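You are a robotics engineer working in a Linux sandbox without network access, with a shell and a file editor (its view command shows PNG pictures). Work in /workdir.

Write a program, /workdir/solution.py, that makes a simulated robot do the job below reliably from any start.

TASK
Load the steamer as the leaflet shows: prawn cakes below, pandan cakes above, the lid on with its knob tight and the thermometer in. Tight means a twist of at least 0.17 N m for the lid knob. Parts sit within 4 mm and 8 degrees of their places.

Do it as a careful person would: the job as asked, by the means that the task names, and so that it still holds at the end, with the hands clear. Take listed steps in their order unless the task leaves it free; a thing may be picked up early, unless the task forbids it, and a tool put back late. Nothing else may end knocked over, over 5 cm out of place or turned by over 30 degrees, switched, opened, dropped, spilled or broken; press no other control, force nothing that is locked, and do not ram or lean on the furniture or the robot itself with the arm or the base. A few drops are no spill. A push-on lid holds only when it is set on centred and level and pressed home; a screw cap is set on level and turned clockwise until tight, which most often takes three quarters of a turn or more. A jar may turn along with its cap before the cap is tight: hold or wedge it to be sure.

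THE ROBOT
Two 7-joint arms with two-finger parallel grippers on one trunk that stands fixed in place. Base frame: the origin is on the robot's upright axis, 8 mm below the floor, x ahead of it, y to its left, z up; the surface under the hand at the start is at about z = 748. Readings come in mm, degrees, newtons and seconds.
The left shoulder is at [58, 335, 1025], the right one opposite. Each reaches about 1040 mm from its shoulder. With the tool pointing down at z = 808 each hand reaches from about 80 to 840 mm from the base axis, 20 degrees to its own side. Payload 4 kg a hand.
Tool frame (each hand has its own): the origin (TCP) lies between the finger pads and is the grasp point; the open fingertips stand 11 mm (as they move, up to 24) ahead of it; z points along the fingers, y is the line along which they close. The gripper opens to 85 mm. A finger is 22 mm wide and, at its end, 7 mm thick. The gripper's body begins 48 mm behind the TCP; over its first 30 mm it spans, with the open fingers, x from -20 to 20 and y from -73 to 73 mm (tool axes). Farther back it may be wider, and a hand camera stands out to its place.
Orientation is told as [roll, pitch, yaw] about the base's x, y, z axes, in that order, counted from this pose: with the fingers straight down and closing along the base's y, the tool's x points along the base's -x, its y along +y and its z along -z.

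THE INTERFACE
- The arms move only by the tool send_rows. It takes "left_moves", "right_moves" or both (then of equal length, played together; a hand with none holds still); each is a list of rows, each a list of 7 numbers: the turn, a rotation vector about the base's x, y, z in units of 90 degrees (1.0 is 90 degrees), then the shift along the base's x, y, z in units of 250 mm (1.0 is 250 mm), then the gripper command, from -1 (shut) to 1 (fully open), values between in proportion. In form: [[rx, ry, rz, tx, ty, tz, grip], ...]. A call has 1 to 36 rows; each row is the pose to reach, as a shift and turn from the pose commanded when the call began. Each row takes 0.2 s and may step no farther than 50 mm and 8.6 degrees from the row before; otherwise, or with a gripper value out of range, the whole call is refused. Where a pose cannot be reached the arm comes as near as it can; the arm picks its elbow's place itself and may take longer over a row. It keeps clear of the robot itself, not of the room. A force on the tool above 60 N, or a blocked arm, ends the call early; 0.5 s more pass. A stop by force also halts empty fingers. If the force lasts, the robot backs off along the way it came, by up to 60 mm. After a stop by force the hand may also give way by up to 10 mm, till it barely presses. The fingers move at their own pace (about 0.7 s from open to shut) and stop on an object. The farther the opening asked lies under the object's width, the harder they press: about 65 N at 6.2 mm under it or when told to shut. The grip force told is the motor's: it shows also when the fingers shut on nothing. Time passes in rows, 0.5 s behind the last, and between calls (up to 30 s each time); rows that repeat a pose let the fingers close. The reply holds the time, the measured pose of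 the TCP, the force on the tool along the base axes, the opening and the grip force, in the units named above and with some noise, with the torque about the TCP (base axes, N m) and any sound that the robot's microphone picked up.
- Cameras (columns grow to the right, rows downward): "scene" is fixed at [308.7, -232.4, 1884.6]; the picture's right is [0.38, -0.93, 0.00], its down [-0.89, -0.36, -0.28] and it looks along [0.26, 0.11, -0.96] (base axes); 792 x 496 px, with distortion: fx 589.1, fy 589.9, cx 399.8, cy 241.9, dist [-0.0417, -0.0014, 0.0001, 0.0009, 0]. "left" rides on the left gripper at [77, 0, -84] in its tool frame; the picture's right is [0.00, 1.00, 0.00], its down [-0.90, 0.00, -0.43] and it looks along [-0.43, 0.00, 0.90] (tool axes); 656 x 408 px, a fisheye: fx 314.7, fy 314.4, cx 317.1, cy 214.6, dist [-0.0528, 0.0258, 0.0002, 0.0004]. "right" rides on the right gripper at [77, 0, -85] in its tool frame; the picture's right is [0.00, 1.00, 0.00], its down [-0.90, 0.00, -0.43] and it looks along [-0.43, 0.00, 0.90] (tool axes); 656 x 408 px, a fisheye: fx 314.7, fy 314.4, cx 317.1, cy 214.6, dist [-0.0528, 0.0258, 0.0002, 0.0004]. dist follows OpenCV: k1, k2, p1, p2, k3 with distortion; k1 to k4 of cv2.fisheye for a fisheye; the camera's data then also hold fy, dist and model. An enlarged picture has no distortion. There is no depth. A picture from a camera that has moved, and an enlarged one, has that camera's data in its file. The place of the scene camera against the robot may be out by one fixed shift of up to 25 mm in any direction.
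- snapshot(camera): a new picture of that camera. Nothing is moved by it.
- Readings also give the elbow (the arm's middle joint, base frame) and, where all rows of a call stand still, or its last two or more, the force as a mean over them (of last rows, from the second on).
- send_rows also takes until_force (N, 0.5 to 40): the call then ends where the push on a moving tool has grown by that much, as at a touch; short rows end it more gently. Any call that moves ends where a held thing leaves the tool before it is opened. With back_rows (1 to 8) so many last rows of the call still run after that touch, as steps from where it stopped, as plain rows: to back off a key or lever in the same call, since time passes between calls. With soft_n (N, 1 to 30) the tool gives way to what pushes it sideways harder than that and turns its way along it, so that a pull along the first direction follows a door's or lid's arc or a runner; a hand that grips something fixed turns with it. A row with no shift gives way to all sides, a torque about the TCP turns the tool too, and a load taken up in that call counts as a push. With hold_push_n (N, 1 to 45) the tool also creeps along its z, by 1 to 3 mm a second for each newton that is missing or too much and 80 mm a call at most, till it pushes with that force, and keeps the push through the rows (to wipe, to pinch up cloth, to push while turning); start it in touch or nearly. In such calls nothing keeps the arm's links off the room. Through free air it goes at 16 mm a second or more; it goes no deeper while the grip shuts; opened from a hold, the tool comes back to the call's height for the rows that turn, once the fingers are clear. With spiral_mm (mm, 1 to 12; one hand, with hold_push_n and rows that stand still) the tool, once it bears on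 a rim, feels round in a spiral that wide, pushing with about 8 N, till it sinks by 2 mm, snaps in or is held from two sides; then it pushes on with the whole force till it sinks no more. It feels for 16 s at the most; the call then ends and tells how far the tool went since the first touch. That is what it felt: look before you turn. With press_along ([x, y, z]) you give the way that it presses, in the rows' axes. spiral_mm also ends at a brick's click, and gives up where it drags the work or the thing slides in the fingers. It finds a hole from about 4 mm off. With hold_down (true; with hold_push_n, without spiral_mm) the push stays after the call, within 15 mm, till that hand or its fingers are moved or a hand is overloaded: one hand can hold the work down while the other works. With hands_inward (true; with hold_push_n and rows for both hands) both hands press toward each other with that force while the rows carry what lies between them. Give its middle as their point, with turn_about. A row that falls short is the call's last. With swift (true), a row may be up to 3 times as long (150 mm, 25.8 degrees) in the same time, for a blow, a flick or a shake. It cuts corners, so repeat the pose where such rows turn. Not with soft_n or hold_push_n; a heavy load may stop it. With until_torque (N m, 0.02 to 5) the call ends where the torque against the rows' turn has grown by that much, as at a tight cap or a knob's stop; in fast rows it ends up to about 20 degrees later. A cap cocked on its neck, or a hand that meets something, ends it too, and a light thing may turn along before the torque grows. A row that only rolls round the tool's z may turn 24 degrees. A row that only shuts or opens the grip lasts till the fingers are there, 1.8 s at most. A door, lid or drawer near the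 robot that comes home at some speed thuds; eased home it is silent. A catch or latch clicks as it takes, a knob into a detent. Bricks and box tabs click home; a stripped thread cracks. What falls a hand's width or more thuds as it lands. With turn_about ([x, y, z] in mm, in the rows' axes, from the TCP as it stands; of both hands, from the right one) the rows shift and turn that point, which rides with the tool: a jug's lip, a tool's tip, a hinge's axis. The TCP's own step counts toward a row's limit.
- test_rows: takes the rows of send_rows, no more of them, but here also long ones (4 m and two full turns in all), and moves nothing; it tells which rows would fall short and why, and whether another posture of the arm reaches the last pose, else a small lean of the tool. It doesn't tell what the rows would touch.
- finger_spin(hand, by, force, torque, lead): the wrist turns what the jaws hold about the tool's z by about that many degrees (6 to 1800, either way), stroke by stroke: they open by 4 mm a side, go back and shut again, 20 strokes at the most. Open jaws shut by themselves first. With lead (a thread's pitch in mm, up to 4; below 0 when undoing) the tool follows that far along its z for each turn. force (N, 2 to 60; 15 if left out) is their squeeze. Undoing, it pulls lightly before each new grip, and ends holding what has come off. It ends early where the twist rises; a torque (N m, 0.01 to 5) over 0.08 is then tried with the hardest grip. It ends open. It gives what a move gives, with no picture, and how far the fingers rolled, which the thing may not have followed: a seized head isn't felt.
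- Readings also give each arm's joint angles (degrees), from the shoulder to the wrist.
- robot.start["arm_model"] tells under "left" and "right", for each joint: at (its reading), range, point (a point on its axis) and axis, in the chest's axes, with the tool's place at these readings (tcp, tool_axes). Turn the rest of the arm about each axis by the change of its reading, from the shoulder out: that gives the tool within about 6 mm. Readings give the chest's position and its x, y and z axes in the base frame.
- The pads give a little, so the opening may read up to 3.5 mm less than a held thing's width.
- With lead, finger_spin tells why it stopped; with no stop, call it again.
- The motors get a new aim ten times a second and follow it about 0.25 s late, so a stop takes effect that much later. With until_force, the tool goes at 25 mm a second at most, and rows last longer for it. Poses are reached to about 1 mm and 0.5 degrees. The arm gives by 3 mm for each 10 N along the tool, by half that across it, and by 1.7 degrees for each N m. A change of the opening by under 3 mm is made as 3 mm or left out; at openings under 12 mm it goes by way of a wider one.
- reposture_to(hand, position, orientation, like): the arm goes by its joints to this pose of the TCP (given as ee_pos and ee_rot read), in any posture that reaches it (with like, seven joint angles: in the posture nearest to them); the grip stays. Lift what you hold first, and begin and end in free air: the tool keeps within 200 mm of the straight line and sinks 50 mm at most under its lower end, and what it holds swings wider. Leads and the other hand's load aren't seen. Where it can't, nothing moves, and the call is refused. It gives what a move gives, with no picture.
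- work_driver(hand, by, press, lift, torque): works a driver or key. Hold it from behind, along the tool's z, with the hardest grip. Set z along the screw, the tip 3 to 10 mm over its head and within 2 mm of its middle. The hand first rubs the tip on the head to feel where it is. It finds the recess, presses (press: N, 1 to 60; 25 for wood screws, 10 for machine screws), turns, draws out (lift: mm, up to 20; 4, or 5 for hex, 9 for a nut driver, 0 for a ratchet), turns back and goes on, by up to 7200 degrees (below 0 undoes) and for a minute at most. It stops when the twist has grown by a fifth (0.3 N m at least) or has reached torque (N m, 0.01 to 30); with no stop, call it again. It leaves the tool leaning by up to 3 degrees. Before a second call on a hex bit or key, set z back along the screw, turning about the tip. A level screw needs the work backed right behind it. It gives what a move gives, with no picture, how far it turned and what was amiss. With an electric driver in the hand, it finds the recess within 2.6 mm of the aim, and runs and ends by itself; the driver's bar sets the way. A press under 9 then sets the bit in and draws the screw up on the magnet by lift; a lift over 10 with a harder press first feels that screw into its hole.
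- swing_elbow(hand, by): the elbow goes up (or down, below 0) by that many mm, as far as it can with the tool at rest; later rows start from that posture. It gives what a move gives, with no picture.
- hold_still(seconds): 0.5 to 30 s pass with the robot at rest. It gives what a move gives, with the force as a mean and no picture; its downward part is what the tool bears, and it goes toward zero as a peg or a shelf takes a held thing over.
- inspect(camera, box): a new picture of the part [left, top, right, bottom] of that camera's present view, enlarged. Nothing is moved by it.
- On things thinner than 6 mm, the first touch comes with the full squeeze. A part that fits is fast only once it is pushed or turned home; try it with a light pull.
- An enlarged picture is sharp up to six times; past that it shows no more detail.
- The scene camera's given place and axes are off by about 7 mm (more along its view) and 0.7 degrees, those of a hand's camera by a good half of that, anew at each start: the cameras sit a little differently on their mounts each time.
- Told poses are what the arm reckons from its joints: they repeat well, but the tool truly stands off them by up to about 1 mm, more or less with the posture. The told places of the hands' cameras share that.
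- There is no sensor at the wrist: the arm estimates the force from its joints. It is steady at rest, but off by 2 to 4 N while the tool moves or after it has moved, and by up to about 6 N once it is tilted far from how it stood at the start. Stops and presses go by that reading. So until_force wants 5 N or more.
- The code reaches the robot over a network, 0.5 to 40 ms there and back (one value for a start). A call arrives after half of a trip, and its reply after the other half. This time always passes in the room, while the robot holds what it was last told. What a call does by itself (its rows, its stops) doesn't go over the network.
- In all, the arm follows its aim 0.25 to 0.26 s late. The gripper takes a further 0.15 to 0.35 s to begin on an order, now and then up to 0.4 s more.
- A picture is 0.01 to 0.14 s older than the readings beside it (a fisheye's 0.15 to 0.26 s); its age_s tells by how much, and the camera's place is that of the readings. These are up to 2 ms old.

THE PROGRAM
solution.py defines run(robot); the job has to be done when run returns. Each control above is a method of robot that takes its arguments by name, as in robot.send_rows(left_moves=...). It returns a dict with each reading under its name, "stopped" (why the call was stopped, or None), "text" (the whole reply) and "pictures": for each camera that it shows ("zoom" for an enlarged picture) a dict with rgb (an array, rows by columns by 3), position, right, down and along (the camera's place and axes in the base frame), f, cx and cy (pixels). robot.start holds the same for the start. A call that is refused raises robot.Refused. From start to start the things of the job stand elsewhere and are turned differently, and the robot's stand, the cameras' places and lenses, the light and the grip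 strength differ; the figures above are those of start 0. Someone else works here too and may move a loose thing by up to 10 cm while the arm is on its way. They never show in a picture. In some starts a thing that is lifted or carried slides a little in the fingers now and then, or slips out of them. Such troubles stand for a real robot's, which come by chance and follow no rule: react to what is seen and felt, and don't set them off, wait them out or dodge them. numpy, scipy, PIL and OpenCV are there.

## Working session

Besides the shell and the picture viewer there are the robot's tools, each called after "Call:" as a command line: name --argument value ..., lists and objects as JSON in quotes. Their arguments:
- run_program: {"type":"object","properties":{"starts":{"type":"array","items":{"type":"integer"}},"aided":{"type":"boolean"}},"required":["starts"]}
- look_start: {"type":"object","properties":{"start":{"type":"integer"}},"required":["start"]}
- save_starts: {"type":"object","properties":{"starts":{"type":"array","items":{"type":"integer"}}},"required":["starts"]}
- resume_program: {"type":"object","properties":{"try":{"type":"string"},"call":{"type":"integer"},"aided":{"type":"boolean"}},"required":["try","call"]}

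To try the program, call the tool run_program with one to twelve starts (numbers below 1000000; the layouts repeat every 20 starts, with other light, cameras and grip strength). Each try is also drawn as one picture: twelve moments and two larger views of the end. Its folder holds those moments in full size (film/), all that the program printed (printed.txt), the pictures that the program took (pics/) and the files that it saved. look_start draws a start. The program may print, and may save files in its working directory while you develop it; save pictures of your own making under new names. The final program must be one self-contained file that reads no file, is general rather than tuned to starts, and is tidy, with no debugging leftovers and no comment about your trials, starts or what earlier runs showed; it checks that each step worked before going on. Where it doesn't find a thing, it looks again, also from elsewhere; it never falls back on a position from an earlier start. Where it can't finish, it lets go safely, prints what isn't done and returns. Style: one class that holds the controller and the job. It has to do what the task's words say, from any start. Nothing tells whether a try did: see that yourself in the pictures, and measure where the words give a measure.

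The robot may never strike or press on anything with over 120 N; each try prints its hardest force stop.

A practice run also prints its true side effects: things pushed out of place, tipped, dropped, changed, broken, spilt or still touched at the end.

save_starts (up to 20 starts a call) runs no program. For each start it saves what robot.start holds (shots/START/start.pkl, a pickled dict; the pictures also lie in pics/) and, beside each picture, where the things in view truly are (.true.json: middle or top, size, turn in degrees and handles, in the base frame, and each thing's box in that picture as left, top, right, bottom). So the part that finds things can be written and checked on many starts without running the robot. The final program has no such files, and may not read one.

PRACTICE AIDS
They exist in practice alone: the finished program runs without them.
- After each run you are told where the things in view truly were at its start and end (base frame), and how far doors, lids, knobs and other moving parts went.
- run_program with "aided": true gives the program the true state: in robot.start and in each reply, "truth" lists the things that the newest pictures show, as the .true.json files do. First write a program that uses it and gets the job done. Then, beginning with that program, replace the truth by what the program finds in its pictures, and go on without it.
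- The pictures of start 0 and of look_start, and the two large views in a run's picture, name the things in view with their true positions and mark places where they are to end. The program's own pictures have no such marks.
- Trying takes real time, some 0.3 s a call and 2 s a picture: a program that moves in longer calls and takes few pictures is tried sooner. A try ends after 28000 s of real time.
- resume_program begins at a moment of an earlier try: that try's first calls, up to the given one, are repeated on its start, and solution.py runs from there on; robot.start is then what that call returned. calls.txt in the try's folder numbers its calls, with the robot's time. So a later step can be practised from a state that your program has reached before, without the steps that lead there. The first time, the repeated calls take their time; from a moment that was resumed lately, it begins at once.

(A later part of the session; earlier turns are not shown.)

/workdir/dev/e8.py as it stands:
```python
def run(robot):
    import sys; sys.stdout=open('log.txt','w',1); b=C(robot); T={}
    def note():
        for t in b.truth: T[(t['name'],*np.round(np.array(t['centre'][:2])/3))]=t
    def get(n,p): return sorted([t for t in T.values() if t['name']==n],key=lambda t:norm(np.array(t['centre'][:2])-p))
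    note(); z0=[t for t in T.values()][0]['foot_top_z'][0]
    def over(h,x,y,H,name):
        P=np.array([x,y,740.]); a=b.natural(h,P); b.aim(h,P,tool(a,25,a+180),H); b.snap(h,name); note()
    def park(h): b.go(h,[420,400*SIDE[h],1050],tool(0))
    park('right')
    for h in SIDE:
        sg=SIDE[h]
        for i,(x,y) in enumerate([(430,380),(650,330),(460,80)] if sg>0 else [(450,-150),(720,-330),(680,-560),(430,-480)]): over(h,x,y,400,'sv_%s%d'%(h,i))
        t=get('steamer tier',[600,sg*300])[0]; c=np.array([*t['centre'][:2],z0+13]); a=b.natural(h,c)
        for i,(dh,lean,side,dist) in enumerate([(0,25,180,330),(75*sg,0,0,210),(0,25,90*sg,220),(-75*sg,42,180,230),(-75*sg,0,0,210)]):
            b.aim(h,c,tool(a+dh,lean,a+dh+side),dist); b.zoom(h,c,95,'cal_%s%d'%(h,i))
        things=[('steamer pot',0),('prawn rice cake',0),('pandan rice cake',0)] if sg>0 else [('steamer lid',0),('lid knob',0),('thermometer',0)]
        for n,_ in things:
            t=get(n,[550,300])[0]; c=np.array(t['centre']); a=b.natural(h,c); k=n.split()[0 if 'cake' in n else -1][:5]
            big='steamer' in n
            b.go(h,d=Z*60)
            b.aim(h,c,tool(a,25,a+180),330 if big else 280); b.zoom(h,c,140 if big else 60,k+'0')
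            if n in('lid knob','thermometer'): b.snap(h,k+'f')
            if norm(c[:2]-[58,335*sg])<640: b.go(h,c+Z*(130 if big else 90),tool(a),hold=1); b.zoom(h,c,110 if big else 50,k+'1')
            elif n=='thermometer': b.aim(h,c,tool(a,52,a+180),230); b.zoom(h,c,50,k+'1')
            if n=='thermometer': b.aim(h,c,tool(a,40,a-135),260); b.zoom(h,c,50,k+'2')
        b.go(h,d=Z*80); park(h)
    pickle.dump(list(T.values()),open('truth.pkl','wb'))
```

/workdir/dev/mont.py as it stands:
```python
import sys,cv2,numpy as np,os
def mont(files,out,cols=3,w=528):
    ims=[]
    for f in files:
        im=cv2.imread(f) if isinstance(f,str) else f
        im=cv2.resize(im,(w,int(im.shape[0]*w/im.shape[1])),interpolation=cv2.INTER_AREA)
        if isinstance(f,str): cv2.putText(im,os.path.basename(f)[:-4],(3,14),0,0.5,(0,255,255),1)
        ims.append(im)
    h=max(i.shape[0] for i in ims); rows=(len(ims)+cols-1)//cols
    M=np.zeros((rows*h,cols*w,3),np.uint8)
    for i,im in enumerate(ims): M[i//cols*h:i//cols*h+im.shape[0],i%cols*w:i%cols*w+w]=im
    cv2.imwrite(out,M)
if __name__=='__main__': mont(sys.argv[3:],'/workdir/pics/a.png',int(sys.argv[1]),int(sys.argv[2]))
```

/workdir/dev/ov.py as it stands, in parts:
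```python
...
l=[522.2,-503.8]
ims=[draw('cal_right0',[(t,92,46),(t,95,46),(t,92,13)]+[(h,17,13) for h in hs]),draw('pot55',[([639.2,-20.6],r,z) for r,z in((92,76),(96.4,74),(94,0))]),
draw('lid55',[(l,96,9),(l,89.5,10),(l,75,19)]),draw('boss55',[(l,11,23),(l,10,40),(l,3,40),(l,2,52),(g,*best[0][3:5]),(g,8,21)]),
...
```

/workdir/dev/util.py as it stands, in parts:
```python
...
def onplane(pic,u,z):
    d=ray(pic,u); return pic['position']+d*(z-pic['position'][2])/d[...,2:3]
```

View /workdir/pics/a.png

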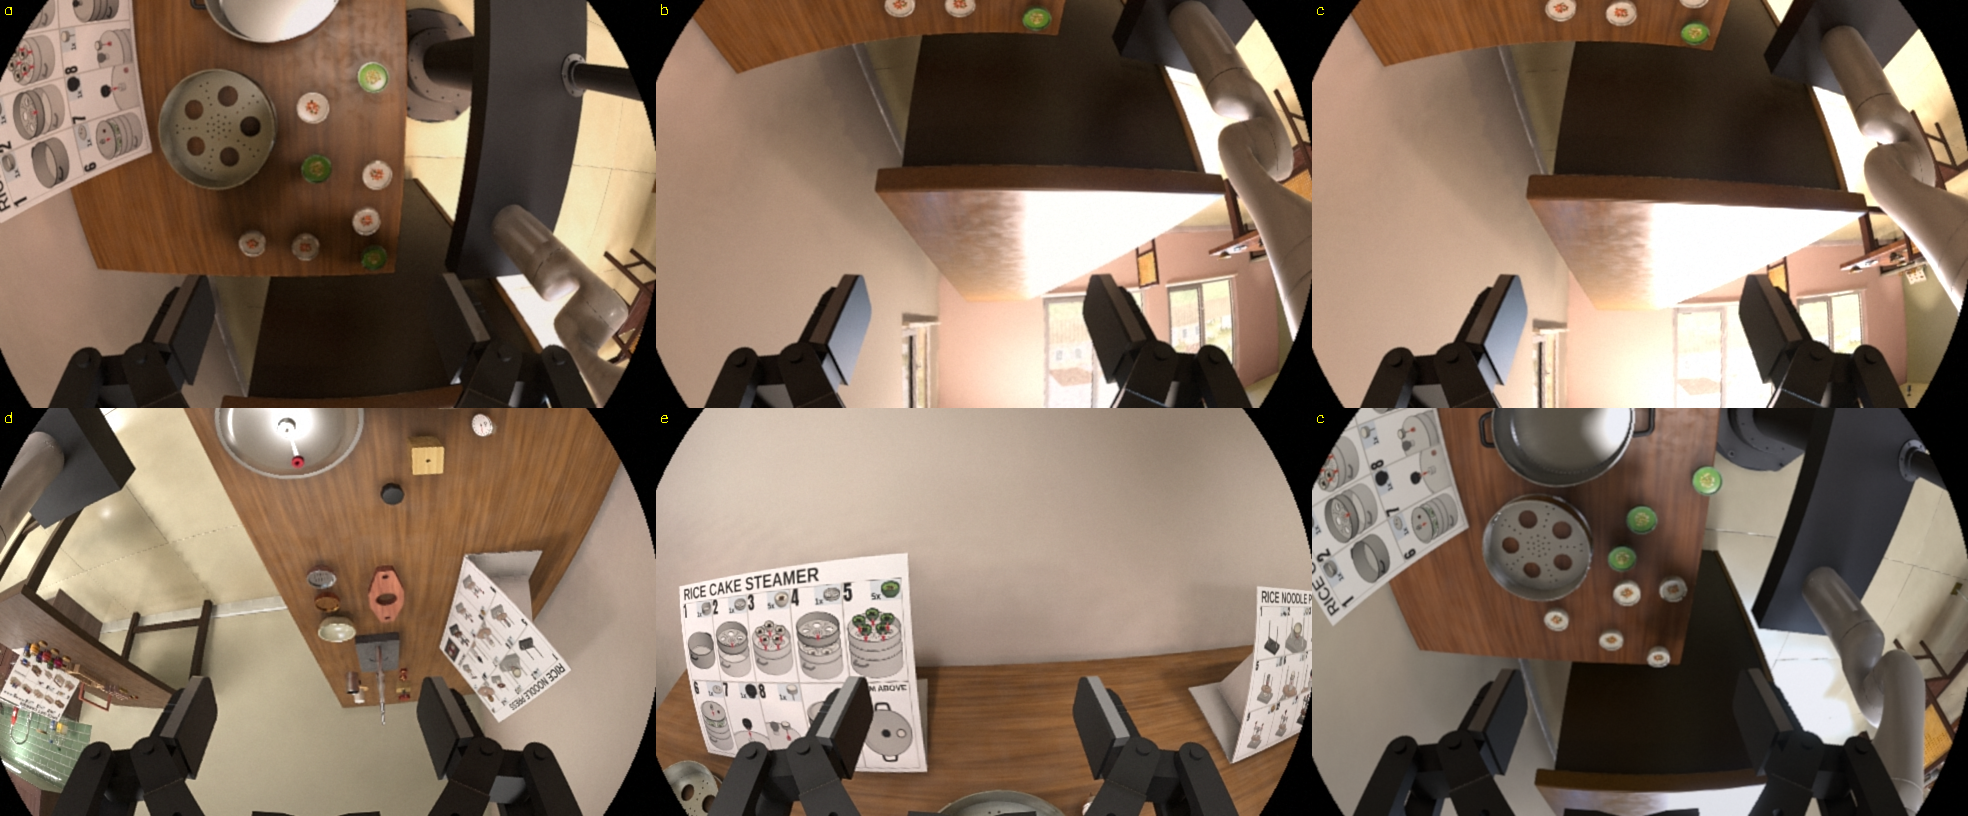

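```bash
cd /workdir && cat > dev/p1.py <<'E'
"""Loads the rice cake steamer: two tiers of cakes, the lid, its knob and the thermometer.

Lengths are in mm, angles in degrees, forces in N. A pose is a pair (position, axes).
Parts are found by fitting their outlines to the edges in the hand cameras' pictures.
"""
from collections import namedtuple
from itertools import product

import cv2
import numpy as np
from scipy.optimize import least_squares
from scipy.spatial.transform import Rotation

X, Y, Z = UPRIGHT = np.eye(3)


# ---------------------------------------------------------------- geometry

def norm(v):
    return np.linalg.norm(v, axis=-1)


def unit(v):
    return v / (norm(v)[..., None] + 1e-12)


def flat(v):
    return v * np.array([1.0, 1.0, 0.0])


def turn(vector):
    return Rotation.from_rotvec(np.array(vector, float), degrees=True).as_matrix()


def turn_of(axes):
    return Rotation.from_matrix(axes).as_rotvec(degrees=True)


def angle(a, b):
    return np.degrees(np.arccos(np.clip(unit(a) @ unit(b), -1, 1)))


def swing(a, b):
    """The rotation vector that takes direction a to direction b."""
    return unit(np.cross(a, b)) * angle(a, b)


def toward(degrees):
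    a = np.radians(degrees)
    return np.stack([np.cos(a), np.sin(a), 0 * a], -1)


def bearing(v):
    return np.degrees(np.arctan2(v[1], v[0]))


def wrap(degrees, period=360):
    return (degrees + period / 2) % period - period / 2


def tool(heading, lean=0.0):
    """Tool axes with the camera on the heading's side and the wrist leaning away from that side."""
    return turn(Z * heading) @ turn(Y * -lean) @ np.diag([1.0, -1.0, -1.0])


def split(axes):
    """Tool axes as a swing from straight down and a heading."""
    lean = swing(-Z, axes[:, 2])
    return lean, bearing(turn(-lean) @ axes[:, 0])


# ---------------------------------------------------------------- the parts

# edges: rows of a point and its tangent; solids: cylinders (radius, bottom, top) on the part's axis.
Shape = namedtuple("Shape", "edges solids")
Found = namedtuple("Found", "at axes score")


def ring(radius, z, count, middle=0 * Z):
    a = np.arange(count) * 360 / count
    return np.hstack([middle + radius * toward(a) + Z * z, toward(a + 90)])


def line(a, b, count):
    return np.hstack([np.linspace(a, b, count), np.tile(unit(np.subtract(b, a)), (count, 1))])


HOLES = 53 * toward(54 + 72 * np.arange(5))
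VENTS = [r * toward(a + 72 * k) for k in range(5)
         for r, a in ((20, 0), (20, 36), (40, 18), (52, 18), (64, 18), (76, 13.42), (76, 22.58))]
TIER = Shape(np.vstack([ring(17, 13, 30, h) for h in HOLES] + [ring(1.8, 13, 4, v) for v in VENTS]), [])
POT = Shape(np.vstack([ring(92.5, 76, 60), ring(96.4, 74, 60)]), [])
CUP = Shape(np.vstack([ring(23.6, 26, 48), ring(21.8, 26, 48)]), [])
LID = Shape(np.vstack([ring(96, 9, 60), ring(89.5, 10, 60), ring(10, 40, 20), ring(8, 35, 20, 56 * X)]), [])
KNOB = Shape(ring(16, 24, 48), [])
GAUGE = Shape(np.vstack([ring(17, -6, 36), ring(17, 6, 36)]), [(17, -6, 6), (2, 6, 33)])

SLIDE, SLIDE_TURN, SHIFT, SHIFT_TILT, FREE = [0, 1], [0, 1, 5], [0, 1, 2], [0, 1, 2, 3, 4], [0, 1, 2, 3, 4, 5]


# ---------------------------------------------------------------- pictures

def fisheye_stretch(pic, off_axis):
    return 1 + sum(k * off_axis ** (2 * i + 2) for i, k in enumerate(pic["dist"]))


def project(pic, points):
    """Pixels of points, as complex numbers: column + i row."""
    d = points - pic["position"]
    side, depth = d @ pic["right"] + 1j * (d @ pic["down"]), d @ pic["along"]
    if pic.get("model") == "fisheye":
        off_axis = np.arctan2(abs(side), depth)
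        side = side / (abs(side) + 1e-9) * off_axis * fisheye_stretch(pic, off_axis)
    else:
        side = side / np.maximum(depth, 1)
    return pic["cx"] + pic["f"] * side.real + 1j * (pic["cy"] + pic.get("fy", pic["f"]) * side.imag)


def ray(pic, pixel):
    side = (pixel.real - pic["cx"]) / pic["f"] + 1j * (pixel.imag - pic["cy"]) / pic.get("fy", pic["f"])
    if pic.get("model") == "fisheye":
        off_axis = abs(side)
        for _ in range(6):
            off_axis = abs(side) / fisheye_stretch(pic, off_axis)
        side *= np.tan(off_axis) / (abs(side) + 1e-9)
    return unit(pic["along"] + side.real * pic["right"] + side.imag * pic["down"])


def sample(image, pixels):
    pixels = np.atleast_2d(pixels)
    return cv2.remap(image, np.float32(pixels.real), np.float32(pixels.imag), cv2.INTER_LINEAR)


def in_sight(pic, points):
    """Whether points lie in the picture and are not behind the fingers of the hand that took it."""
    pixels = project(pic, points)
    rows, columns = pic["rgb"].shape[:2]
    seen = (abs(pixels.real - columns / 2) < columns / 2 - 4) & (abs(pixels.imag - rows / 2) < rows / 2 - 4)
    seen &= unit(points - pic["position"]) @ pic["along"] > 0.53
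    tcp, axes, opening = pic["hand"]
    eye, local = (pic["position"] - tcp) @ axes, (points - tcp) @ axes
    for x in (11, 0, -11):
        share = (eye[0] - x) / np.maximum(eye[0] - local[..., 0], 1)
        y, z = (eye[k] + share * (local[..., k] - eye[k]) for k in (1, 2))
        finger = (abs(abs(y) - opening / 2 - 7) < 8.5) & (z < fingertip(opening) + 2)
        seen &= (share > 1) | ~(finger | (z < -8) & (abs(y) > opening / 2 + z + 8))
    return seen


def fingertip(opening):
    return np.interp(opening, [0, 34, 48, 70, 85], [24, 22.5, 20.5, 16, 11])


def edge_field(rgb):
    """Squared step in log brightness at each pixel, with twice the direction across the edge as its phase."""
    light = cv2.GaussianBlur(np.log(np.float32(rgb) + 12), (0, 0), 0.9)
    slope = cv2.Sobel(light, -1, 1, 0) + 1j * cv2.Sobel(light, -1, 0, 1)
    return (slope * slope).mean(2) / 6


def edges_at(pic, shrink):
    if shrink not in pic:
        pic[shrink] = edge_field(cv2.resize(pic["rgb"], None, fx=1 / shrink, fy=1 / shrink, interpolation=cv2.INTER_AREA))
    return pic[shrink]


def shrink_for(pic, at, grain):
    """By how much to shrink the picture for pixels of about that many mm."""
    return max(1, round(grain * pic["f"] / norm(at - pic["position"])))


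def outline(pic, shape, at, axes):
    """The visible edge points of a part, their pixels, and the directions across the edges."""
    eye = (pic["position"] - at) @ axes
    side = unit(np.cross(Z, eye))
    rows = np.vstack([shape.edges] + [line(s * r * side + Z * low, s * r * side + Z * high, int(high - low) // 2)
                                      for r, low, high in shape.solids for s in (1, -1)])
    if shape.solids:
        way = rows[:, None, :3] + unit(eye - rows[:, None, :3]) * np.geomspace(1, 50, 16)[:, None]
        inside = [(norm(way[..., :2]) < r - 0.1) & (way[..., 2] > low) & (way[..., 2] < high)
                  for r, low, high in shape.solids]
        rows = rows[~np.any(inside, axis=(0, 2)) & (abs(rows[:, 3:] @ unit(eye)) < 0.96)]
    points, tangents = at + rows[:, :3] @ axes.T, rows[:, 3:] @ axes.T
    seen = in_sight(pic, points)
    pixels = project(pic, points[seen])
    along = project(pic, points[seen] + 0.1 * tangents[seen]) - pixels
    return points[seen], pixels, 1j * along / (abs(along) + 1e-12), len(points)


def search(pic, shape, poses, span, grain=0.8, plane=Z):
    """For each pose, the place within span of it, in the given plane, where the outline matches best."""
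    shrink = shrink_for(pic, poses[0][0], grain)
    reach = int(span * pic["f"] / norm(poses[0][0] - pic["position"]) / shrink) + 1
    field = edges_at(pic, shrink)
    field = np.pad(field / (abs(field) + 0.015), reach + 1)
    windows = np.lib.stride_tricks.sliding_window_view(field, (2 * reach + 1,) * 2)
    results = []
    for at, axes in poses:
        points, pixels, across, total = outline(pic, shape, at, axes)
        if len(points) > 8:
            small = (pixels + 0.5 + 0.5j) / shrink
            votes = np.tensordot(np.conj(across) ** 2, windows[small.imag.astype(int) + 1, small.real.astype(int) + 1], 1).real
            row, column = np.unravel_index(votes.argmax(), votes.shape)
            middle = points.mean(0)
            sight = ray(pic, project(pic, middle) + shrink * (column - reach + 1j * (row - reach)))
            moved = pic["position"] + sight * ((middle - pic["position"]) @ plane) / (sight @ plane)
            results.append(Found(at + moved - middle, axes, votes.max() / max(len(points), total / 2)))
    return sorted(results, key=lambda f: -f.score)


def nearest_edges(pic, pixels, across, shrink):
    """How far across each outline point the likeliest edge lies, in pixels, and how clear it is (0 to 1)."""
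    steps = np.arange(-4, 4.1, 0.5)
    field = edges_at(pic, shrink)
    spots = (pixels[:, None] + 0.5 + 0.5j) / shrink - 0.5 - 0.5j + across[:, None] * steps
    values = sample(field.real, spots) + 1j * sample(field.imag, spots)
    strength = np.sqrt(np.maximum(2 * (values * np.conj(across[:, None]) ** 2).real - abs(values), 0))
    before, here, after = strength[:, :-4], strength[:, 2:-2], strength[:, 4:]
    peak = (here >= strength[:, 1:-3]) & (here >= strength[:, 3:-1])
    clear = peak * here / (here + 0.06)
    best = (clear * np.exp(-steps[2:-2] ** 2 / 12)).argmax(1)
    before, here, after, clear = (v[np.arange(len(best)), best] for v in (before, here, after, clear))
    between = np.clip((after - before) / (4 * here - 2 * before - 2 * after + 1e-6), -0.5, 0.5)
    return shrink * (steps[2:-2][best] + between), clear


def refine(pics, shape, at, axes, free, grains=(0.8, 0.4, 0.2)):
    """Moves a part's outline onto the edges; free lists which of three shifts and three turns may change."""
    score = 0
    for grain in np.repeat(grains, 4):
        slopes, gaps, weights, total = [], [], [], 0
        for pic in pics:
            points, pixels, across, count = outline(pic, shape, at, axes)
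            if len(points) < 8:
                return Found(at, axes, 0)
            shrink, size = shrink_for(pic, at, grain), norm(at - pic["position"]) / pic["f"]
            gap, clear = nearest_edges(pic, pixels, across, shrink)
            nudges = [UPRIGHT[k] if k < 3 else np.radians(np.cross(UPRIGHT[k - 3], points - at)) for k in free]
            slopes.append(size * np.transpose([((project(pic, points + n) - pixels) / across).real for n in nudges]))
            gaps.append(size * gap)
            weights.append(clear / (1 + (gap / shrink / 1.5) ** 4))
            total += max(len(points), count / 2)
        slope, gap, weight = np.vstack(slopes), np.hstack(gaps), np.hstack(weights)
        step = np.zeros(6)
        step[free] = np.linalg.solve(slope.T * weight @ slope + 0.02 * np.eye(len(free)), slope.T * weight @ gap)
        at, axes, score = at + step[:3], turn(step[3:]) @ axes, weight.sum() / total
    return Found(at, axes, score)


def fit(pic, shape, poses, span, free, plane=Z, tries=1):
    """The best fit of a part near any of these poses."""
    fits = [refine([pic], shape, f.at, f.axes, free) for f in search(pic, shape, poses, span, plane=plane)[:tries]]
    return max(fits, key=lambda f: f.score, default=Found(*poses[0], 0))


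def plan_view(pic, z, grain):
    """The picture laid onto the level z, the point under each of its pixels, and which of them are seen."""
    steps = np.arange(-1.3, 1.3, grain / (pic["position"][2] - z)) * (pic["position"][2] - z)
    points = flat(pic["position"]) + Z * z + X * steps[None, :, None] + Y * steps[:, None, None]
    return sample(pic["rgb"], project(pic, points)), points, in_sight(pic, points)


def peaks(votes, points, apart, least):
    top = (votes == cv2.dilate(votes, np.ones((int(apart),) * 2))) & (votes > least)
    return points[top][np.argsort(-votes[top])]


def circles(pic, radius, z, least):
    """Middles of level circles of that radius at that height, the clearest first."""
    grain = 1.2 if radius < 50 else 2.5
    view, points, seen = plan_view(pic, z, grain)
    field = edge_field(view) * seen
    field /= abs(field) + 0.03
    steps = np.arange(-int(radius / grain) - 3, int(radius / grain) + 4)
    spokes = steps[None, :] + 1j * steps[:, None]
    mask = np.exp(-(abs(spokes) - radius / grain) ** 2 + 2j * np.angle(spokes))
    mask /= abs(mask).sum()
    votes = cv2.filter2D(field.real, -1, mask.real) + cv2.filter2D(field.imag, -1, mask.imag)
    return peaks(votes, points, radius / grain, least)
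E
cat > dev/vt.py <<'E'
import sys,pickle,glob,time,os
sys.path.insert(0,'/workdir/dev')
from p1 import *
from mont import mont
np.set_printoptions(precision=2,suppress=True,linewidth=220)
def load(f,x=None):
    p=pickle.load(open(f+'.pkl','rb'))
    if isinstance(p['hand'],str):
        h=p['hand']; p['name']=h; p['hand']=(*p['poses'][h],p.get('opening',{h:85})[h])
    return p if x is None else corrected(p,x[p['name']])
def corrected(pic,x):
    A=np.stack([pic['right'],pic['down'],pic['along']],1); B=A@turn(x[3:6])
    return {**pic,'position':pic['position']+A@x[:3],'right':B[:,0],'down':B[:,1],'along':B[:,2]}
def draw(pic,items,k=1):
    im=cv2.resize(pic['rgb'][...,::-1],None,fx=k,fy=k,interpolation=cv2.INTER_CUBIC)
    for shape,f in items:
        for u in outline(pic,shape,f[0],f[1])[1]:
            u=(u+.5+.5j)*k-.5-.5j; cv2.circle(im,(int(u.real*16),int(u.imag*16)),20,(255,0,255),-1,cv2.LINE_AA,4)
    return im
def truth(run): return pickle.load(open(run+'/truth.pkl','rb'))
def get(T,n,p): return sorted([t for t in T if t['name']==n],key=lambda t:norm(np.array(t['centre'][:2])-p[:2]))[0]
def foot(t): return np.array([*t['centre'][:2],t['foot_top_z'][0]])
E
cat > dev/t1.py <<'E'
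from vt import *
for run in sorted(glob.glob('runs/014*')):
    T=truth(run); cal={}
    for h,sg in(('left',1),('right',-1)):
        t=get(T,'steamer tier',[600,300*sg]); c=foot(t); pics=[load(run+'/cal_%s%d'%(h,i)) for i in range(5)]; obs=[]
        for p in pics:
            t0=time.time()
            f=fit(p,TIER,[(c+[3,-4,0],turn(Z*(t['yaw']+a))) for a in range(-35,36,3)],20,FREE)
            obs.append(project(p,f.at+(HOLES+Z*13)@f.axes.T)); print('   ',f.at-c,turn_of(f.axes@turn(-Z*t['yaw'])),'%.2f %.2fs'%(f.score,time.time()-t0)) if run.endswith('100') or f.score<.6 else 0
        for use in([0,1,2,3,4],[0,1,4],[0,1,3]):
            def res(x):
                P=(HOLES+Z*13)@turn(Z*x[9]).T+x[6:9]
                e=np.concatenate([(project(corrected(pics[k],x),P)-obs[k])*norm(c-pics[k]['position'])/pics[k]['f'] for k in use])
                return np.r_[e.real,e.imag,x[:3]*.3/4,x[3:6]*.3/.4]
            s=least_squares(res,np.r_[np.zeros(6),c,t['yaw']])
            print(run[-3:],h,use,s.x[:6],s.x[6:]-[*c,t['yaw']],'%.2f'%np.std(s.fun))
            if len(use)==5: cal[h]=s.x[:6]; cal['z'+h]=s.x[8]
    pickle.dump(cal,open(run+'/cal.pkl','wb'))
print([t for t in T if 'leaf' in t['name'] or 'rest' in t['name'] or 'die' in t['name']])
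E
python3 dev/t1.py
```

```text
    [ 2.06  4.79 -0.44] [ 0.31 -0.27  0.31] 0.89 0.12s
    [-4.69  3.07 -0.46] [ 0.66  0.42 -0.01] 0.85 0.08s
    [ 2.26  3.95 -2.78] [ 0.5  -0.34  0.2 ] 0.81 0.08s
    [ 4.93 -1.38  0.56] [-0.11 -0.32  0.5 ] 0.86 0.08s
    [ 4.57 -2.06 -1.13] [-0.53 -0.52  0.09] 0.88 0.07s
100 left [0, 1, 2, 3, 4] [ 3.77  0.46  1.2  -0.16  0.41  0.04] [-0.69 -0.9  -1.41  0.27] 0.13
100 left [0, 1, 4] [ 3.67  0.22  1.05 -0.21  0.41  0.09] [-0.77 -0.86 -1.5   0.19] 0.10
100 left [0, 1, 3] [ 3.87  0.56  1.57 -0.13  0.4   0.07] [-0.66 -1.04 -1.57  0.24] 0.10
    [ 1.5  -0.25 -2.5 ] [-0.3  -0.23 -0.02] 0.92 0.13s
    [ 0.24  0.63 -3.98] [-0.29  0.09  0.15] 0.94 0.10s
    [-0.51  2.29 -2.64] [-0.33 -0.29 -0.03] 0.93 0.10s
    [-0.32  3.27 -2.6 ] [-0.35 -0.23  0.02] 0.94 0.10s
    [-1.16  0.97 -2.93] [ 0.09 -0.27  0.18] 0.94 0.10s
100 right [0, 1, 2, 3, 4] [ 3.14  1.73 -3.44 -0.03 -0.66  0.24] [-0.49  0.37  0.46 -0.26] 0.18
100 right [0, 1, 4] [ 3.49  0.79 -2.46 -0.19 -0.72  0.18] [-0.49  0.38 -0.45 -0.23] 0.15
100 right [0, 1, 3] [ 2.28  2.52 -5.9   0.12 -0.39  0.03] [-0.23 -0.34  2.46  0.01] 0.14
    [ 1.17  3.68 -4.58] [-1.12 -1.92 -0.42] 0.35 0.07s
101 left [0, 1, 2, 3, 4] [ 0.03 -2.9  -6.32 -0.39  0.72  0.19] [-1.28  0.37 -1.43 -0.07] 0.22
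101 left [0, 1, 4] [-0.3  -3.33 -5.73 -0.46  0.77  0.12] [-1.31  0.37 -1.68  0.02] 0.23
101 left [0, 1, 3] [ 1.04 -1.92 -9.33 -0.2   0.41  0.08] [-1.04  1.14  0.9   0.01] 0.14
101 right [0, 1, 2, 3, 4] [ 1.66  2.02  2.98 -0.15 -0.27 -0.03] [-0.37  1.18 -1.29  0.09] 0.11
101 right [0, 1, 4] [ 1.85  2.2   2.87 -0.12 -0.3   0.05] [-0.36  1.2  -1.25  0.04] 0.08
101 right [0, 1, 3] [ 0.88  2.64  1.11 -0.02 -0.02 -0.04] [-0.2   0.53  0.45  0.13] 0.06
102 left [0, 1, 2, 3, 4] [-2.99 -3.08  5.79 -0.51  0.46  0.05] [-1.05 -0.   -0.72  0.02] 0.16
102 left [0, 1, 4] [-3.18 -1.21  4.21 -0.19  0.51 -0.13] [-0.99 -0.08  0.75  0.21] 0.13
102 left [0, 1, 3] [-1.42 -1.71  1.75 -0.24 -0.02  0.05] [-0.38  1.1   2.84 -0.01] 0.07
102 right [0, 1, 2, 3, 4] [ 1.41 -1.93 -1.65 -0.02 -0.2  -0.16] [ 0.33  0.76 -1.72  0.55] 0.21
102 right [0, 1, 4] [ 1.55 -1.37 -1.59  0.08 -0.22  0.01] [ 0.45  0.81 -1.74  0.42] 0.06
102 right [0, 1, 3] [ 1.34 -1.42 -1.96  0.08 -0.15 -0.01] [ 0.47  0.61 -1.42  0.37] 0.06
103 left [0, 1, 2, 3, 4] [-1.46 -2.17  2.52  0.48  0.42 -0.39] [-0.52  0.34  0.02  0.1 ] 0.24
103 left [0, 1, 4] [-1.96 -3.13  2.98  0.29  0.49 -0.2 ] [-0.69  0.42 -0.53 -0.04] 0.16
103 left [0, 1, 3] [-0.55 -1.47  1.16  0.64  0.2  -0.03] [-0.19  0.69  1.44 -0.33] 0.10
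103 right [0, 1, 2, 3, 4] [-0.8  -0.18 -1.5  -0.01  0.04  0.18] [ 0.22  0.91 -0.46 -0.2 ] 0.17
103 right [0, 1, 4] [-0.83 -1.24 -0.57 -0.19  0.05 -0.  ] [ 0.18  0.88 -1.73  0.02] 0.07
103 right [0, 1, 3] [-0.42 -0.52  0.82 -0.06 -0.14  0.06] [ 0.14  1.63 -2.66 -0.06] 0.11
104 left [0, 1, 2, 3, 4] [-3.84 -2.59 -2.09 -0.06  0.39  0.18] [-0.93  1.67  0.29  0.39] 0.44
104 left [0, 1, 4] [-3.5  -2.17 -1.92  0.03  0.37 -0.16] [-0.69  1.52  1.06  0.79] 0.10
104 left [0, 1, 3] [-3.03 -1.98 -8.28 -0.02 -0.06  0.01] [-0.76  3.66  5.73  0.56] 0.31
104 right [0, 1, 2, 3, 4] [-4.98  2.81 -5.14  0.05  0.18 -0.01] [-0.47  0.12  0.02 -0.01] 0.15
104 right [0, 1, 4] [-4.73  1.56 -4.   -0.17  0.14 -0.05] [-0.5   0.11 -1.2   0.03] 0.10
104 right [0, 1, 3] [-4.29  2.66 -2.88  0.04 -0.06 -0.01] [-0.49  0.94 -2.05 -0.05] 0.09
105 left [0, 1, 2, 3, 4] [ 0.57  0.85 -2.07  0.08 -0.07  0.04] [-0.61  0.61 -1.37 -0.36] 0.19
105 left [0, 1, 4] [ 1.03 -0.08 -1.24 -0.08 -0.15  0.11] [-0.64  0.65 -1.94 -0.49] 0.08
105 left [0, 1, 3] [ 0.02  0.03 -0.21 -0.09  0.12  0.06] [-0.86  0.09 -2.96 -0.37] 0.08
105 right [0, 1, 2, 3, 4] [-2.27  1.37  6.05  0.05 -0.19  0.49] [-0.66  0.64 -1.48  0.02] 0.28
105 right [0, 1, 4] [-2.12  1.57  5.8   0.04 -0.21  0.14] [-0.89  0.58 -1.39  0.34] 0.11
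105 right [0, 1, 3] [-3.63  1.54  5.44  0.11  0.11  0.  ] [-0.37  0.36 -1.12  0.58] 0.12
[]
```

```bash
cd /workdir && cat > dev/t2.py <<'E'
from vt import *
run='runs/014_start104'; T=truth(run); cal=pickle.load(open(run+'/cal.pkl','rb'))
ims=[]
p=load(run+'/pot0',cal); t=get(T,'steamer pot',[0,0]); c=foot(t); c[2]=cal['zleft']+.7
f=fit(p,POT,[(c,turn(Z*t['yaw']))],10,SLIDE); print(f.at-c,f.score)
def rect(p,f,z,x0,x1,y0,y1,res):
    gx,gy=np.meshgrid(np.arange(x0,x1,res),np.arange(y0,y1,res)); P=f.at+np.stack([gx,gy,0*gx+z],-1)@f.axes.T
    im=sample(p['rgb'],project(p,P))[...,::-1].copy()
    for x in range(x0,x1,10): cv2.line(im,(int((x-x0)/res),0),(int((x-x0)/res),2000),(255,255,0),1); cv2.putText(im,str(x),(int((x-x0)/res)+2,12),0,.4,(0,255,255))
    for y in range(y0,y1,10): cv2.line(im,(0,int((y-y0)/res)),(2000,int((y-y0)/res)),(255,255,0),1); cv2.putText(im,str(y),(2,int((y-y0)/res)+12),0,.4,(0,255,255))
    return im
q=load(run+'/pot1',cal); g=fit(q,POT,[(c,turn(Z*t['yaw']))],10,SLIDE); print(g.at-c,g.score)
for z in(58,):
    ims+=[rect(p,f,z,-40,40,80,140,.125),rect(p,f,z,-40,40,-140,-80,.125)]
s=load(run+'/sv_left2',cal); ims+=[rect(s,f,58,-40,40,80,140,.125)]
s=load(run+'/sv_right0',cal); ims+=[rect(s,f,58,-40,40,80,140,.125)]
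ims+=[draw(p,[(POT,f)]),draw(q,[(POT,g)])]
mont(ims,'pics/a.png',3,640)
E
python3 dev/t2.py; python3 - <<'E'
import pickle,glob
seen=set()
for f in glob.glob('/workdir/runs/01[34]*/*.pkl'):
    p=pickle.load(open(f,'rb'))
    if isinstance(p,dict):
        for t in p.get('truth',[]):
            if t['name'] not in seen: seen.add(t['name']); print(f,t)
E
```

```text
[ 0.2   2.53 -0.  ] 0.6707177230401863
[-0.18  2.08  0.  ] 0.67824628373962
/workdir/runs/014_start102/cal_right3.pkl {'name': 'steamer pot', 'centre': [514.0, -71.0, 770.0], 'size': [193.0, 251.0, 76.0], 'yaw': -88.0, 'tilt': 0, 'foot_top_z': [732.0, 808.0]}
/workdir/runs/014_start102/cal_right3.pkl {'name': 'steamer tier', 'centre': [611.0, 151.0, 755.0], 'size': [193.0, 193.0, 46.0], 'yaw': -92.0, 'tilt': 0, 'foot_top_z': [732.0, 778.0]}
/workdir/runs/014_start102/cal_right3.pkl {'name': 'prawn rice cake', 'centre': [368.0, 314.0, 745.0], 'size': [48.0, 48.0, 26.0], 'yaw': -99.0, 'tilt': 0, 'foot_top_z': [732.0, 758.0]}
/workdir/runs/014_start102/cal_right3.pkl {'name': 'pandan rice cake', 'centre': [369.0, 74.0, 745.0], 'size': [48.0, 48.0, 26.0], 'yaw': 21.0, 'tilt': 0, 'foot_top_z': [732.0, 758.0]}
/workdir/runs/014_start102/cal_right3.pkl {'name': 'steamer lid', 'centre': [455.0, -437.0, 758.0], 'size': [192.0, 192.0, 52.0], 'yaw': -88.0, 'tilt': 0, 'foot_top_z': [732.0, 784.0]}
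/workdir/runs/014_start102/cal_right3.pkl {'name': 'thermometer', 'centre': [724.0, -460.0, 742.0], 'size': [34.0, 34.0, 42.0], 'yaw': 102.0, 'tilt': 62, 'foot_top_z': [711.0, 774.0]}
/workdir/runs/014_start102/cal_right3.pkl {'name': 'lid knob', 'centre': [580.0, -576.0, 744.0], 'size': [35.0, 35.0, 24.0], 'yaw': 25.0, 'tilt': 0, 'foot_top_z': [732.0, 756.0]}
/workdir/runs/013_start4/d.pkl {'name': 'thermometer rest', 'centre': [644.0, -465.0, 758.0], 'size': [44.0, 44.0, 34.0], 'yaw': -89.0, 'tilt': 90, 'foot_top_z': [736.0, 780.0]}
/workdir/runs/013_start4/j.pkl {'name': 'steamer leaflet', 'centre': [855.0, 29.0, 869.0], 'size': [420.0, 193.0, 265.0], 'yaw': -94.0, 'tilt': 0, 'foot_top_z': [736.0, 1002.0]}
/workdir/runs/013_start4/j.pkl {'name': 'slotted steel die', 'centre': [455.0, -719.0, 746.0], 'size': [57.0, 57.0, 20.0], 'yaw': -89.0, 'tilt': 0, 'foot_top_z': [736.0, 757.0]}
```

View /workdir/pics/a.png

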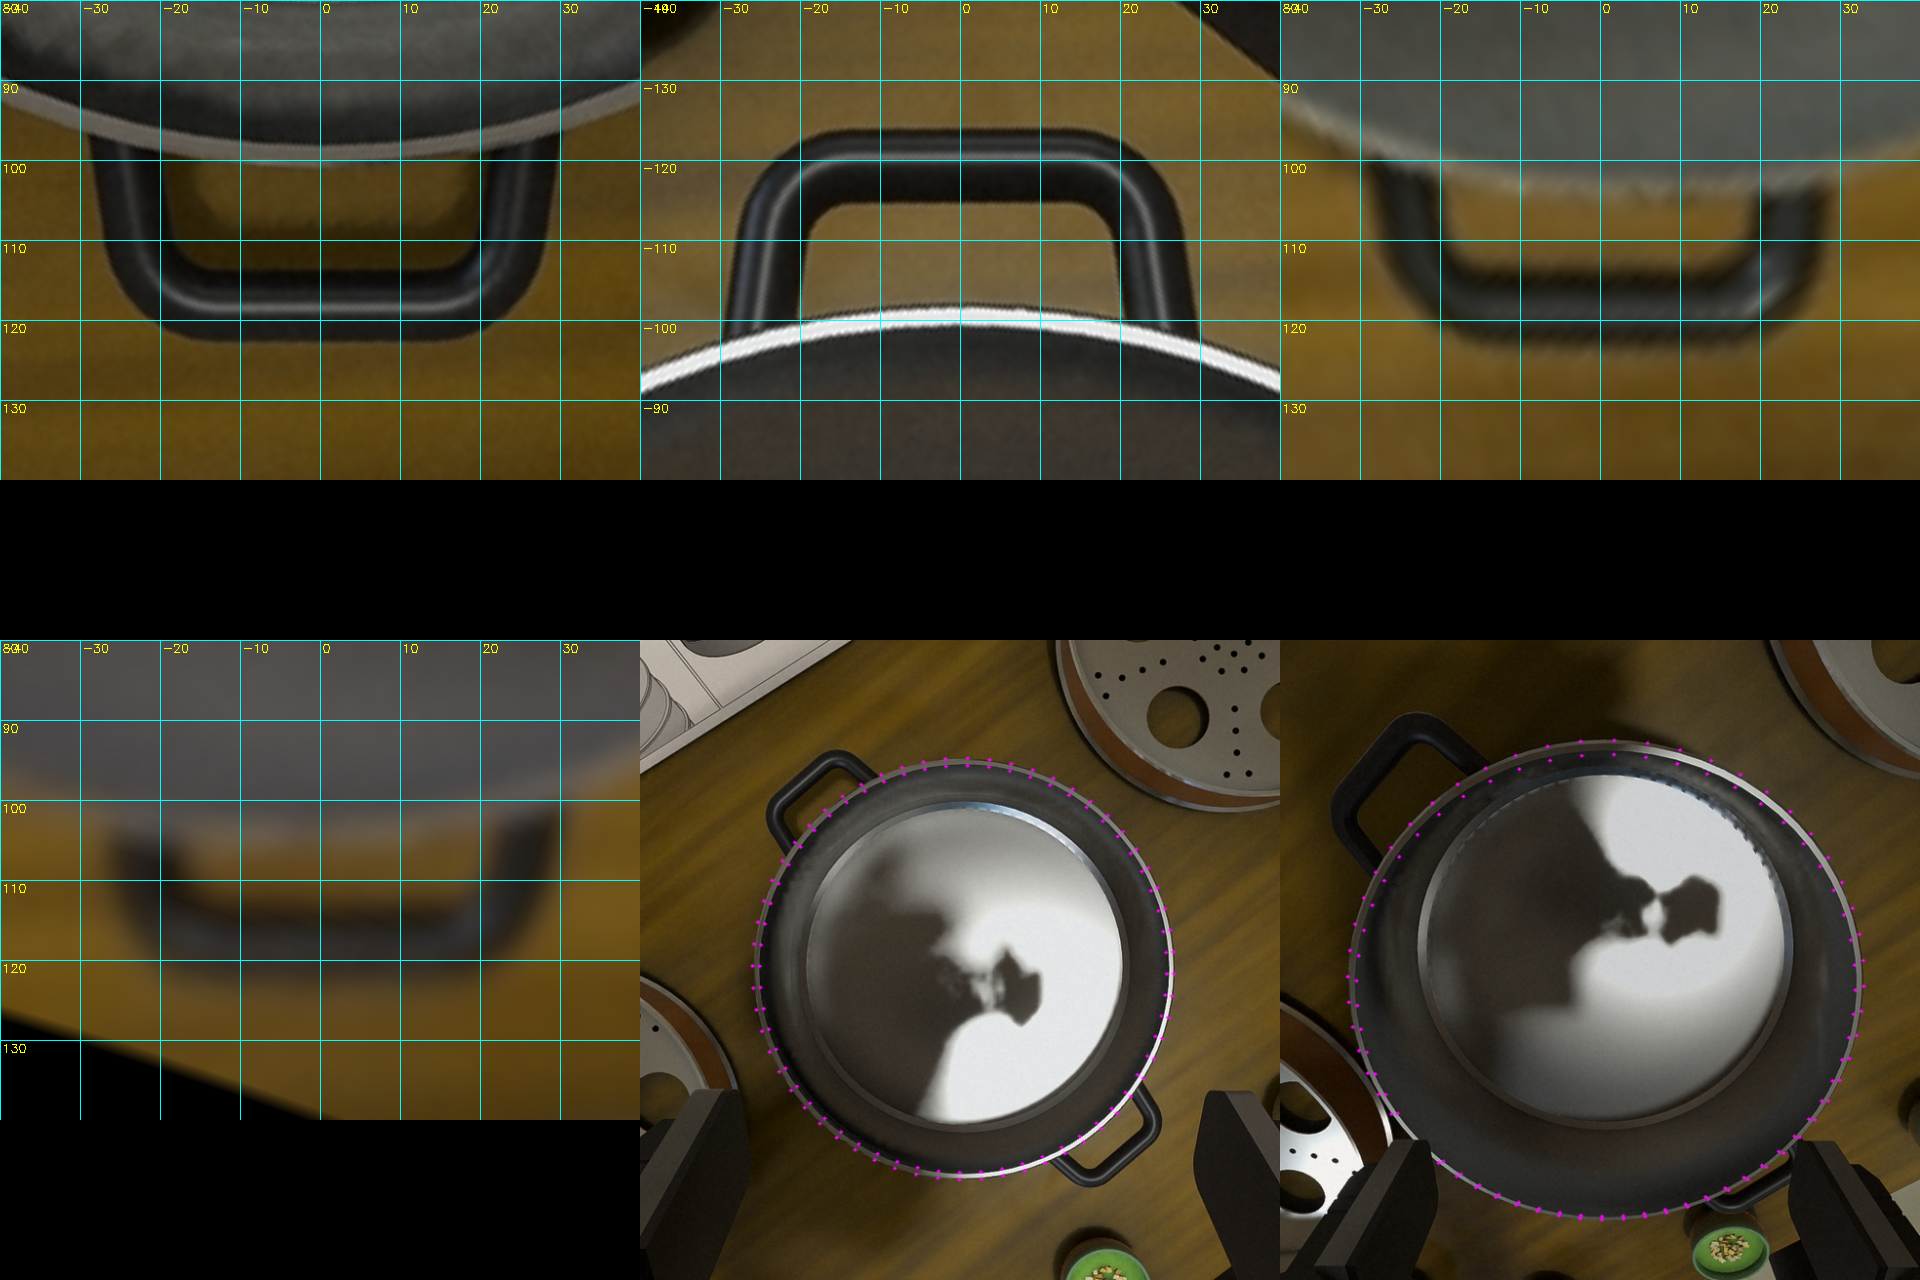

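```bash
cd /workdir && cat > dev/t3.py <<'E'
from vt import *
from scipy.optimize import minimize
from scipy.signal import find_peaks
def prof(p,c,z,rs,k=1):
    a=np.arange(0,360,3.); P=c+Z*z+rs[:,None,None]*toward(a); u=project(p,P); t=project(p,P+.1*toward(a+90))-u; n=1j*t/abs(t)
    F=edges_at(p,k); v=sample(F.real,u)+1j*sample(F.imag,u); s=np.sqrt(np.maximum((v*np.conj(n)**2).real,0)); s=s/(s+.4)
    m=in_sight(p,P); return (s*m).sum(1)/(m.sum(1)+1e-6)
for name,pics,z,r0,r1,off in(('steamer pot',['pot0','pot1'],76,88,101,0),('steamer tier',['cal_left0','cal_right0'],13,70,95,0),('steamer lid',['lid0','lid1'],9,70,100,0),('steamer lid',['lid0','lid1'],40,1,14,0),('steamer lid',['lid0','lid1'],35,1,12,56),('prawn rice cake',['prawn0','prawn1'],26,18,27,0),('pandan rice cake',['panda0','panda1'],26,18,27,0),('lid knob',['knob0','knob1'],24,12,21,0)):
  print(name,z)
  for run in sorted(glob.glob('runs/014*'))[1:5]:
    T=truth(run); cal=pickle.load(open(run+'/cal.pkl','rb'))
    for n in pics:
        if not os.path.exists(run+'/'+n+'.pkl'): continue
        p=load(run+'/'+n,cal); t=get(T,name,[550,-300 if 'right' in n else 300]); c=foot(t)+off*toward(t['yaw']); c[2]=cal['z'+p['name']]+.7; rs=np.arange(r0,r1,.1)
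        best=max(((np.var(prof(p,c+[x,y,0],z,rs[::2])),x,y) for x in np.arange(-3,3.1,.5) for y in np.arange(-3,3.1,.5)))
        s=minimize(lambda x:-np.var(prof(p,c+[*x,0],z,rs)),best[1:],method='Nelder-Mead',options=dict(initial_simplex=np.array(best[1:])+np.array([[0,0],[.3,0],[0,.3]]),xatol=.03))
        v=prof(p,c+[*s.x,0],z,rs); pk=find_peaks(v,prominence=.03)[0]
        print('  ',run[-3:],n,s.x,' '.join('%.1f(%.2f)'%(rs[i],v[i]) for i in pk))
E
python3 dev/t3.py
```

```text
steamer pot 76
   101 pot0 [-0.8  -0.51] 92.6(0.71) 94.7(0.58)
   102 pot0 [-2.01  0.37] 92.8(0.71) 95.1(0.65)
   102 pot1 [-0.77  0.96] 92.8(0.66) 95.2(0.62)
   103 pot0 [-0.42  0.25] 92.7(0.70) 95.0(0.63)
   103 pot1 [0.28 0.65] 92.9(0.66) 95.3(0.58)
   104 pot0 [0.11 2.28] 90.2(0.22) 93.0(0.73) 95.3(0.66)
   104 pot1 [0.38 1.92] 93.0(0.67) 94.9(0.62)
steamer tier 13
   101 cal_left0 [1.19 1.9 ] 80.4(0.05) 89.5(0.29)
   101 cal_right0 [ 3.26 -0.28] 79.9(0.12) 92.0(0.34)
   102 cal_left0 [3.66 3.26] 73.8(0.07) 93.2(0.37)
   102 cal_right0 [ 4.38 -0.67] 80.6(0.12) 91.5(0.34)
   103 cal_left0 [1.55 0.96] 90.6(0.32)
   103 cal_right0 [ 3.93 -1.28] 79.2(0.12) 92.5(0.36)
   104 cal_left0 [1.27 2.58] 82.3(0.05) 90.6(0.33)
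   104 cal_right0 [ 2.98 -1.38] 80.1(0.11) 92.1(0.35)
steamer lid 9
   101 lid0 [0.08 1.69] 71.6(0.23) 89.1(0.57) 95.0(0.62)
   101 lid1 [-0.78  1.47] 79.1(0.17) 89.2(0.59) 95.1(0.58)
   102 lid0 [-0.68  1.03] 71.8(0.23) 77.3(0.13) 89.1(0.55) 95.2(0.67)
   102 lid1 [-0.65  0.6 ] 79.4(0.17) 89.4(0.58) 95.5(0.67)
   103 lid0 [0.24 0.9 ] 71.9(0.20) 77.1(0.13) 89.1(0.52) 95.4(0.59)
   103 lid1 [0.4  0.86] 82.6(0.16) 89.4(0.55) 95.7(0.59)
   104 lid0 [-0.15  1.3 ] 71.8(0.23) 77.4(0.12) 89.2(0.52) 95.5(0.60)
   104 lid1 [-1.25  1.6 ] 79.6(0.16) 89.5(0.55) 95.7(0.59)
steamer lid 40
   101 lid0 [0.08 1.2 ] 1.9(0.54) 3.1(0.45) 9.7(0.51) 10.9(0.56)
   101 lid1 [-0.05  0.67] 2.8(0.43) 9.9(0.59)
   102 lid0 [-0.19  0.97] 1.8(0.50) 3.3(0.38) 9.9(0.52)
   102 lid1 [0.27 0.19] 3.1(0.46) 9.9(0.58)
   103 lid0 [0.05 1.  ] 1.9(0.53) 3.5(0.33) 10.6(0.48)
   103 lid1 [0.8  0.58] 3.2(0.39) 10.0(0.51)
   104 lid0 [-0.05  1.16] 1.8(0.45) 3.2(0.33) 10.8(0.49)
   104 lid1 [-0.25  1.16] 2.8(0.37) 9.9(0.53)
steamer lid 35
   101 lid0 [1.05 1.31] 2.4(0.67) 8.1(0.68)
   101 lid1 [2.   0.48] 2.4(0.76) 7.8(0.67) 10.9(0.28)
   102 lid0 [-0.22  2.17] 2.3(0.62) 8.1(0.72)
   102 lid1 [1.26 1.1 ] 2.4(0.67) 7.8(0.61) 9.8(0.28)
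   103 lid0 [0.21 2.31] 2.2(0.58) 7.9(0.66)
   103 lid1 [1.73 1.63] 2.3(0.64) 7.7(0.55)
   104 lid0 [0.85 1.45] 1.9(0.60) 7.9(0.63)
   104 lid1 [1.59 1.22] 2.2(0.71) 7.6(0.60)
prawn rice cake 26
   101 prawn0 [-0.29  0.78] 20.7(0.25) 21.8(0.35) 23.5(0.63) 26.3(0.11)
   101 prawn1 [0.36 2.13] 21.7(0.35) 23.4(0.53)
   102 prawn0 [-1.2  -0.18] 20.7(0.23) 21.8(0.39) 23.6(0.59)
   102 prawn1 [-0.85  0.17] 21.7(0.40) 23.3(0.55)
   103 prawn0 [-0.72  0.4 ] 20.7(0.29) 21.8(0.41) 23.7(0.66)
   103 prawn1 [-0.45  0.76] 21.9(0.40) 23.4(0.52)
   104 prawn0 [-0.9   2.16] 20.7(0.24) 21.9(0.40) 23.8(0.73)
   104 prawn1 [-1.12  2.99] 22.0(0.37) 23.6(0.59)
pandan rice cake 26
   101 panda0 [-0.61  0.99] 20.8(0.27) 21.8(0.58) 23.5(0.64) 25.2(0.14)
   101 panda1 [-0.11  1.53] 21.6(0.42) 23.2(0.47)
   102 panda0 [-0.94 -0.33] 20.8(0.33) 21.8(0.57) 23.4(0.64) 26.0(0.13)
   102 panda1 [-0.2   0.18] 21.7(0.42) 23.4(0.44)
   103 panda0 [-0.14 -0.17] 20.9(0.29) 21.9(0.47) 23.6(0.60)
   103 panda1 [-0.04  0.62] 21.9(0.39) 23.5(0.42)
   104 panda0 [-0.08  1.67] 20.2(0.29) 20.8(0.30) 21.9(0.60) 23.5(0.70) 25.4(0.16)
   104 panda1 [-0.3   2.59] 21.9(0.41) 23.6(0.54)
lid knob 24
   101 knob0 [-0.27 -0.27] 15.9(0.48) 17.0(0.39)
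   102 knob0 [0.51 0.34] 15.9(0.62) 16.9(0.39)
   102 knob1 [1.16 0.56] 15.8(0.58)
   103 knob0 [0.23 0.32] 15.9(0.48) 16.9(0.36)
   104 knob0 [-1.42  0.8 ] 16.0(0.54) 16.9(0.37)
   104 knob1 [-0.14  1.31] 15.9(0.57) 17.5(0.16)
```

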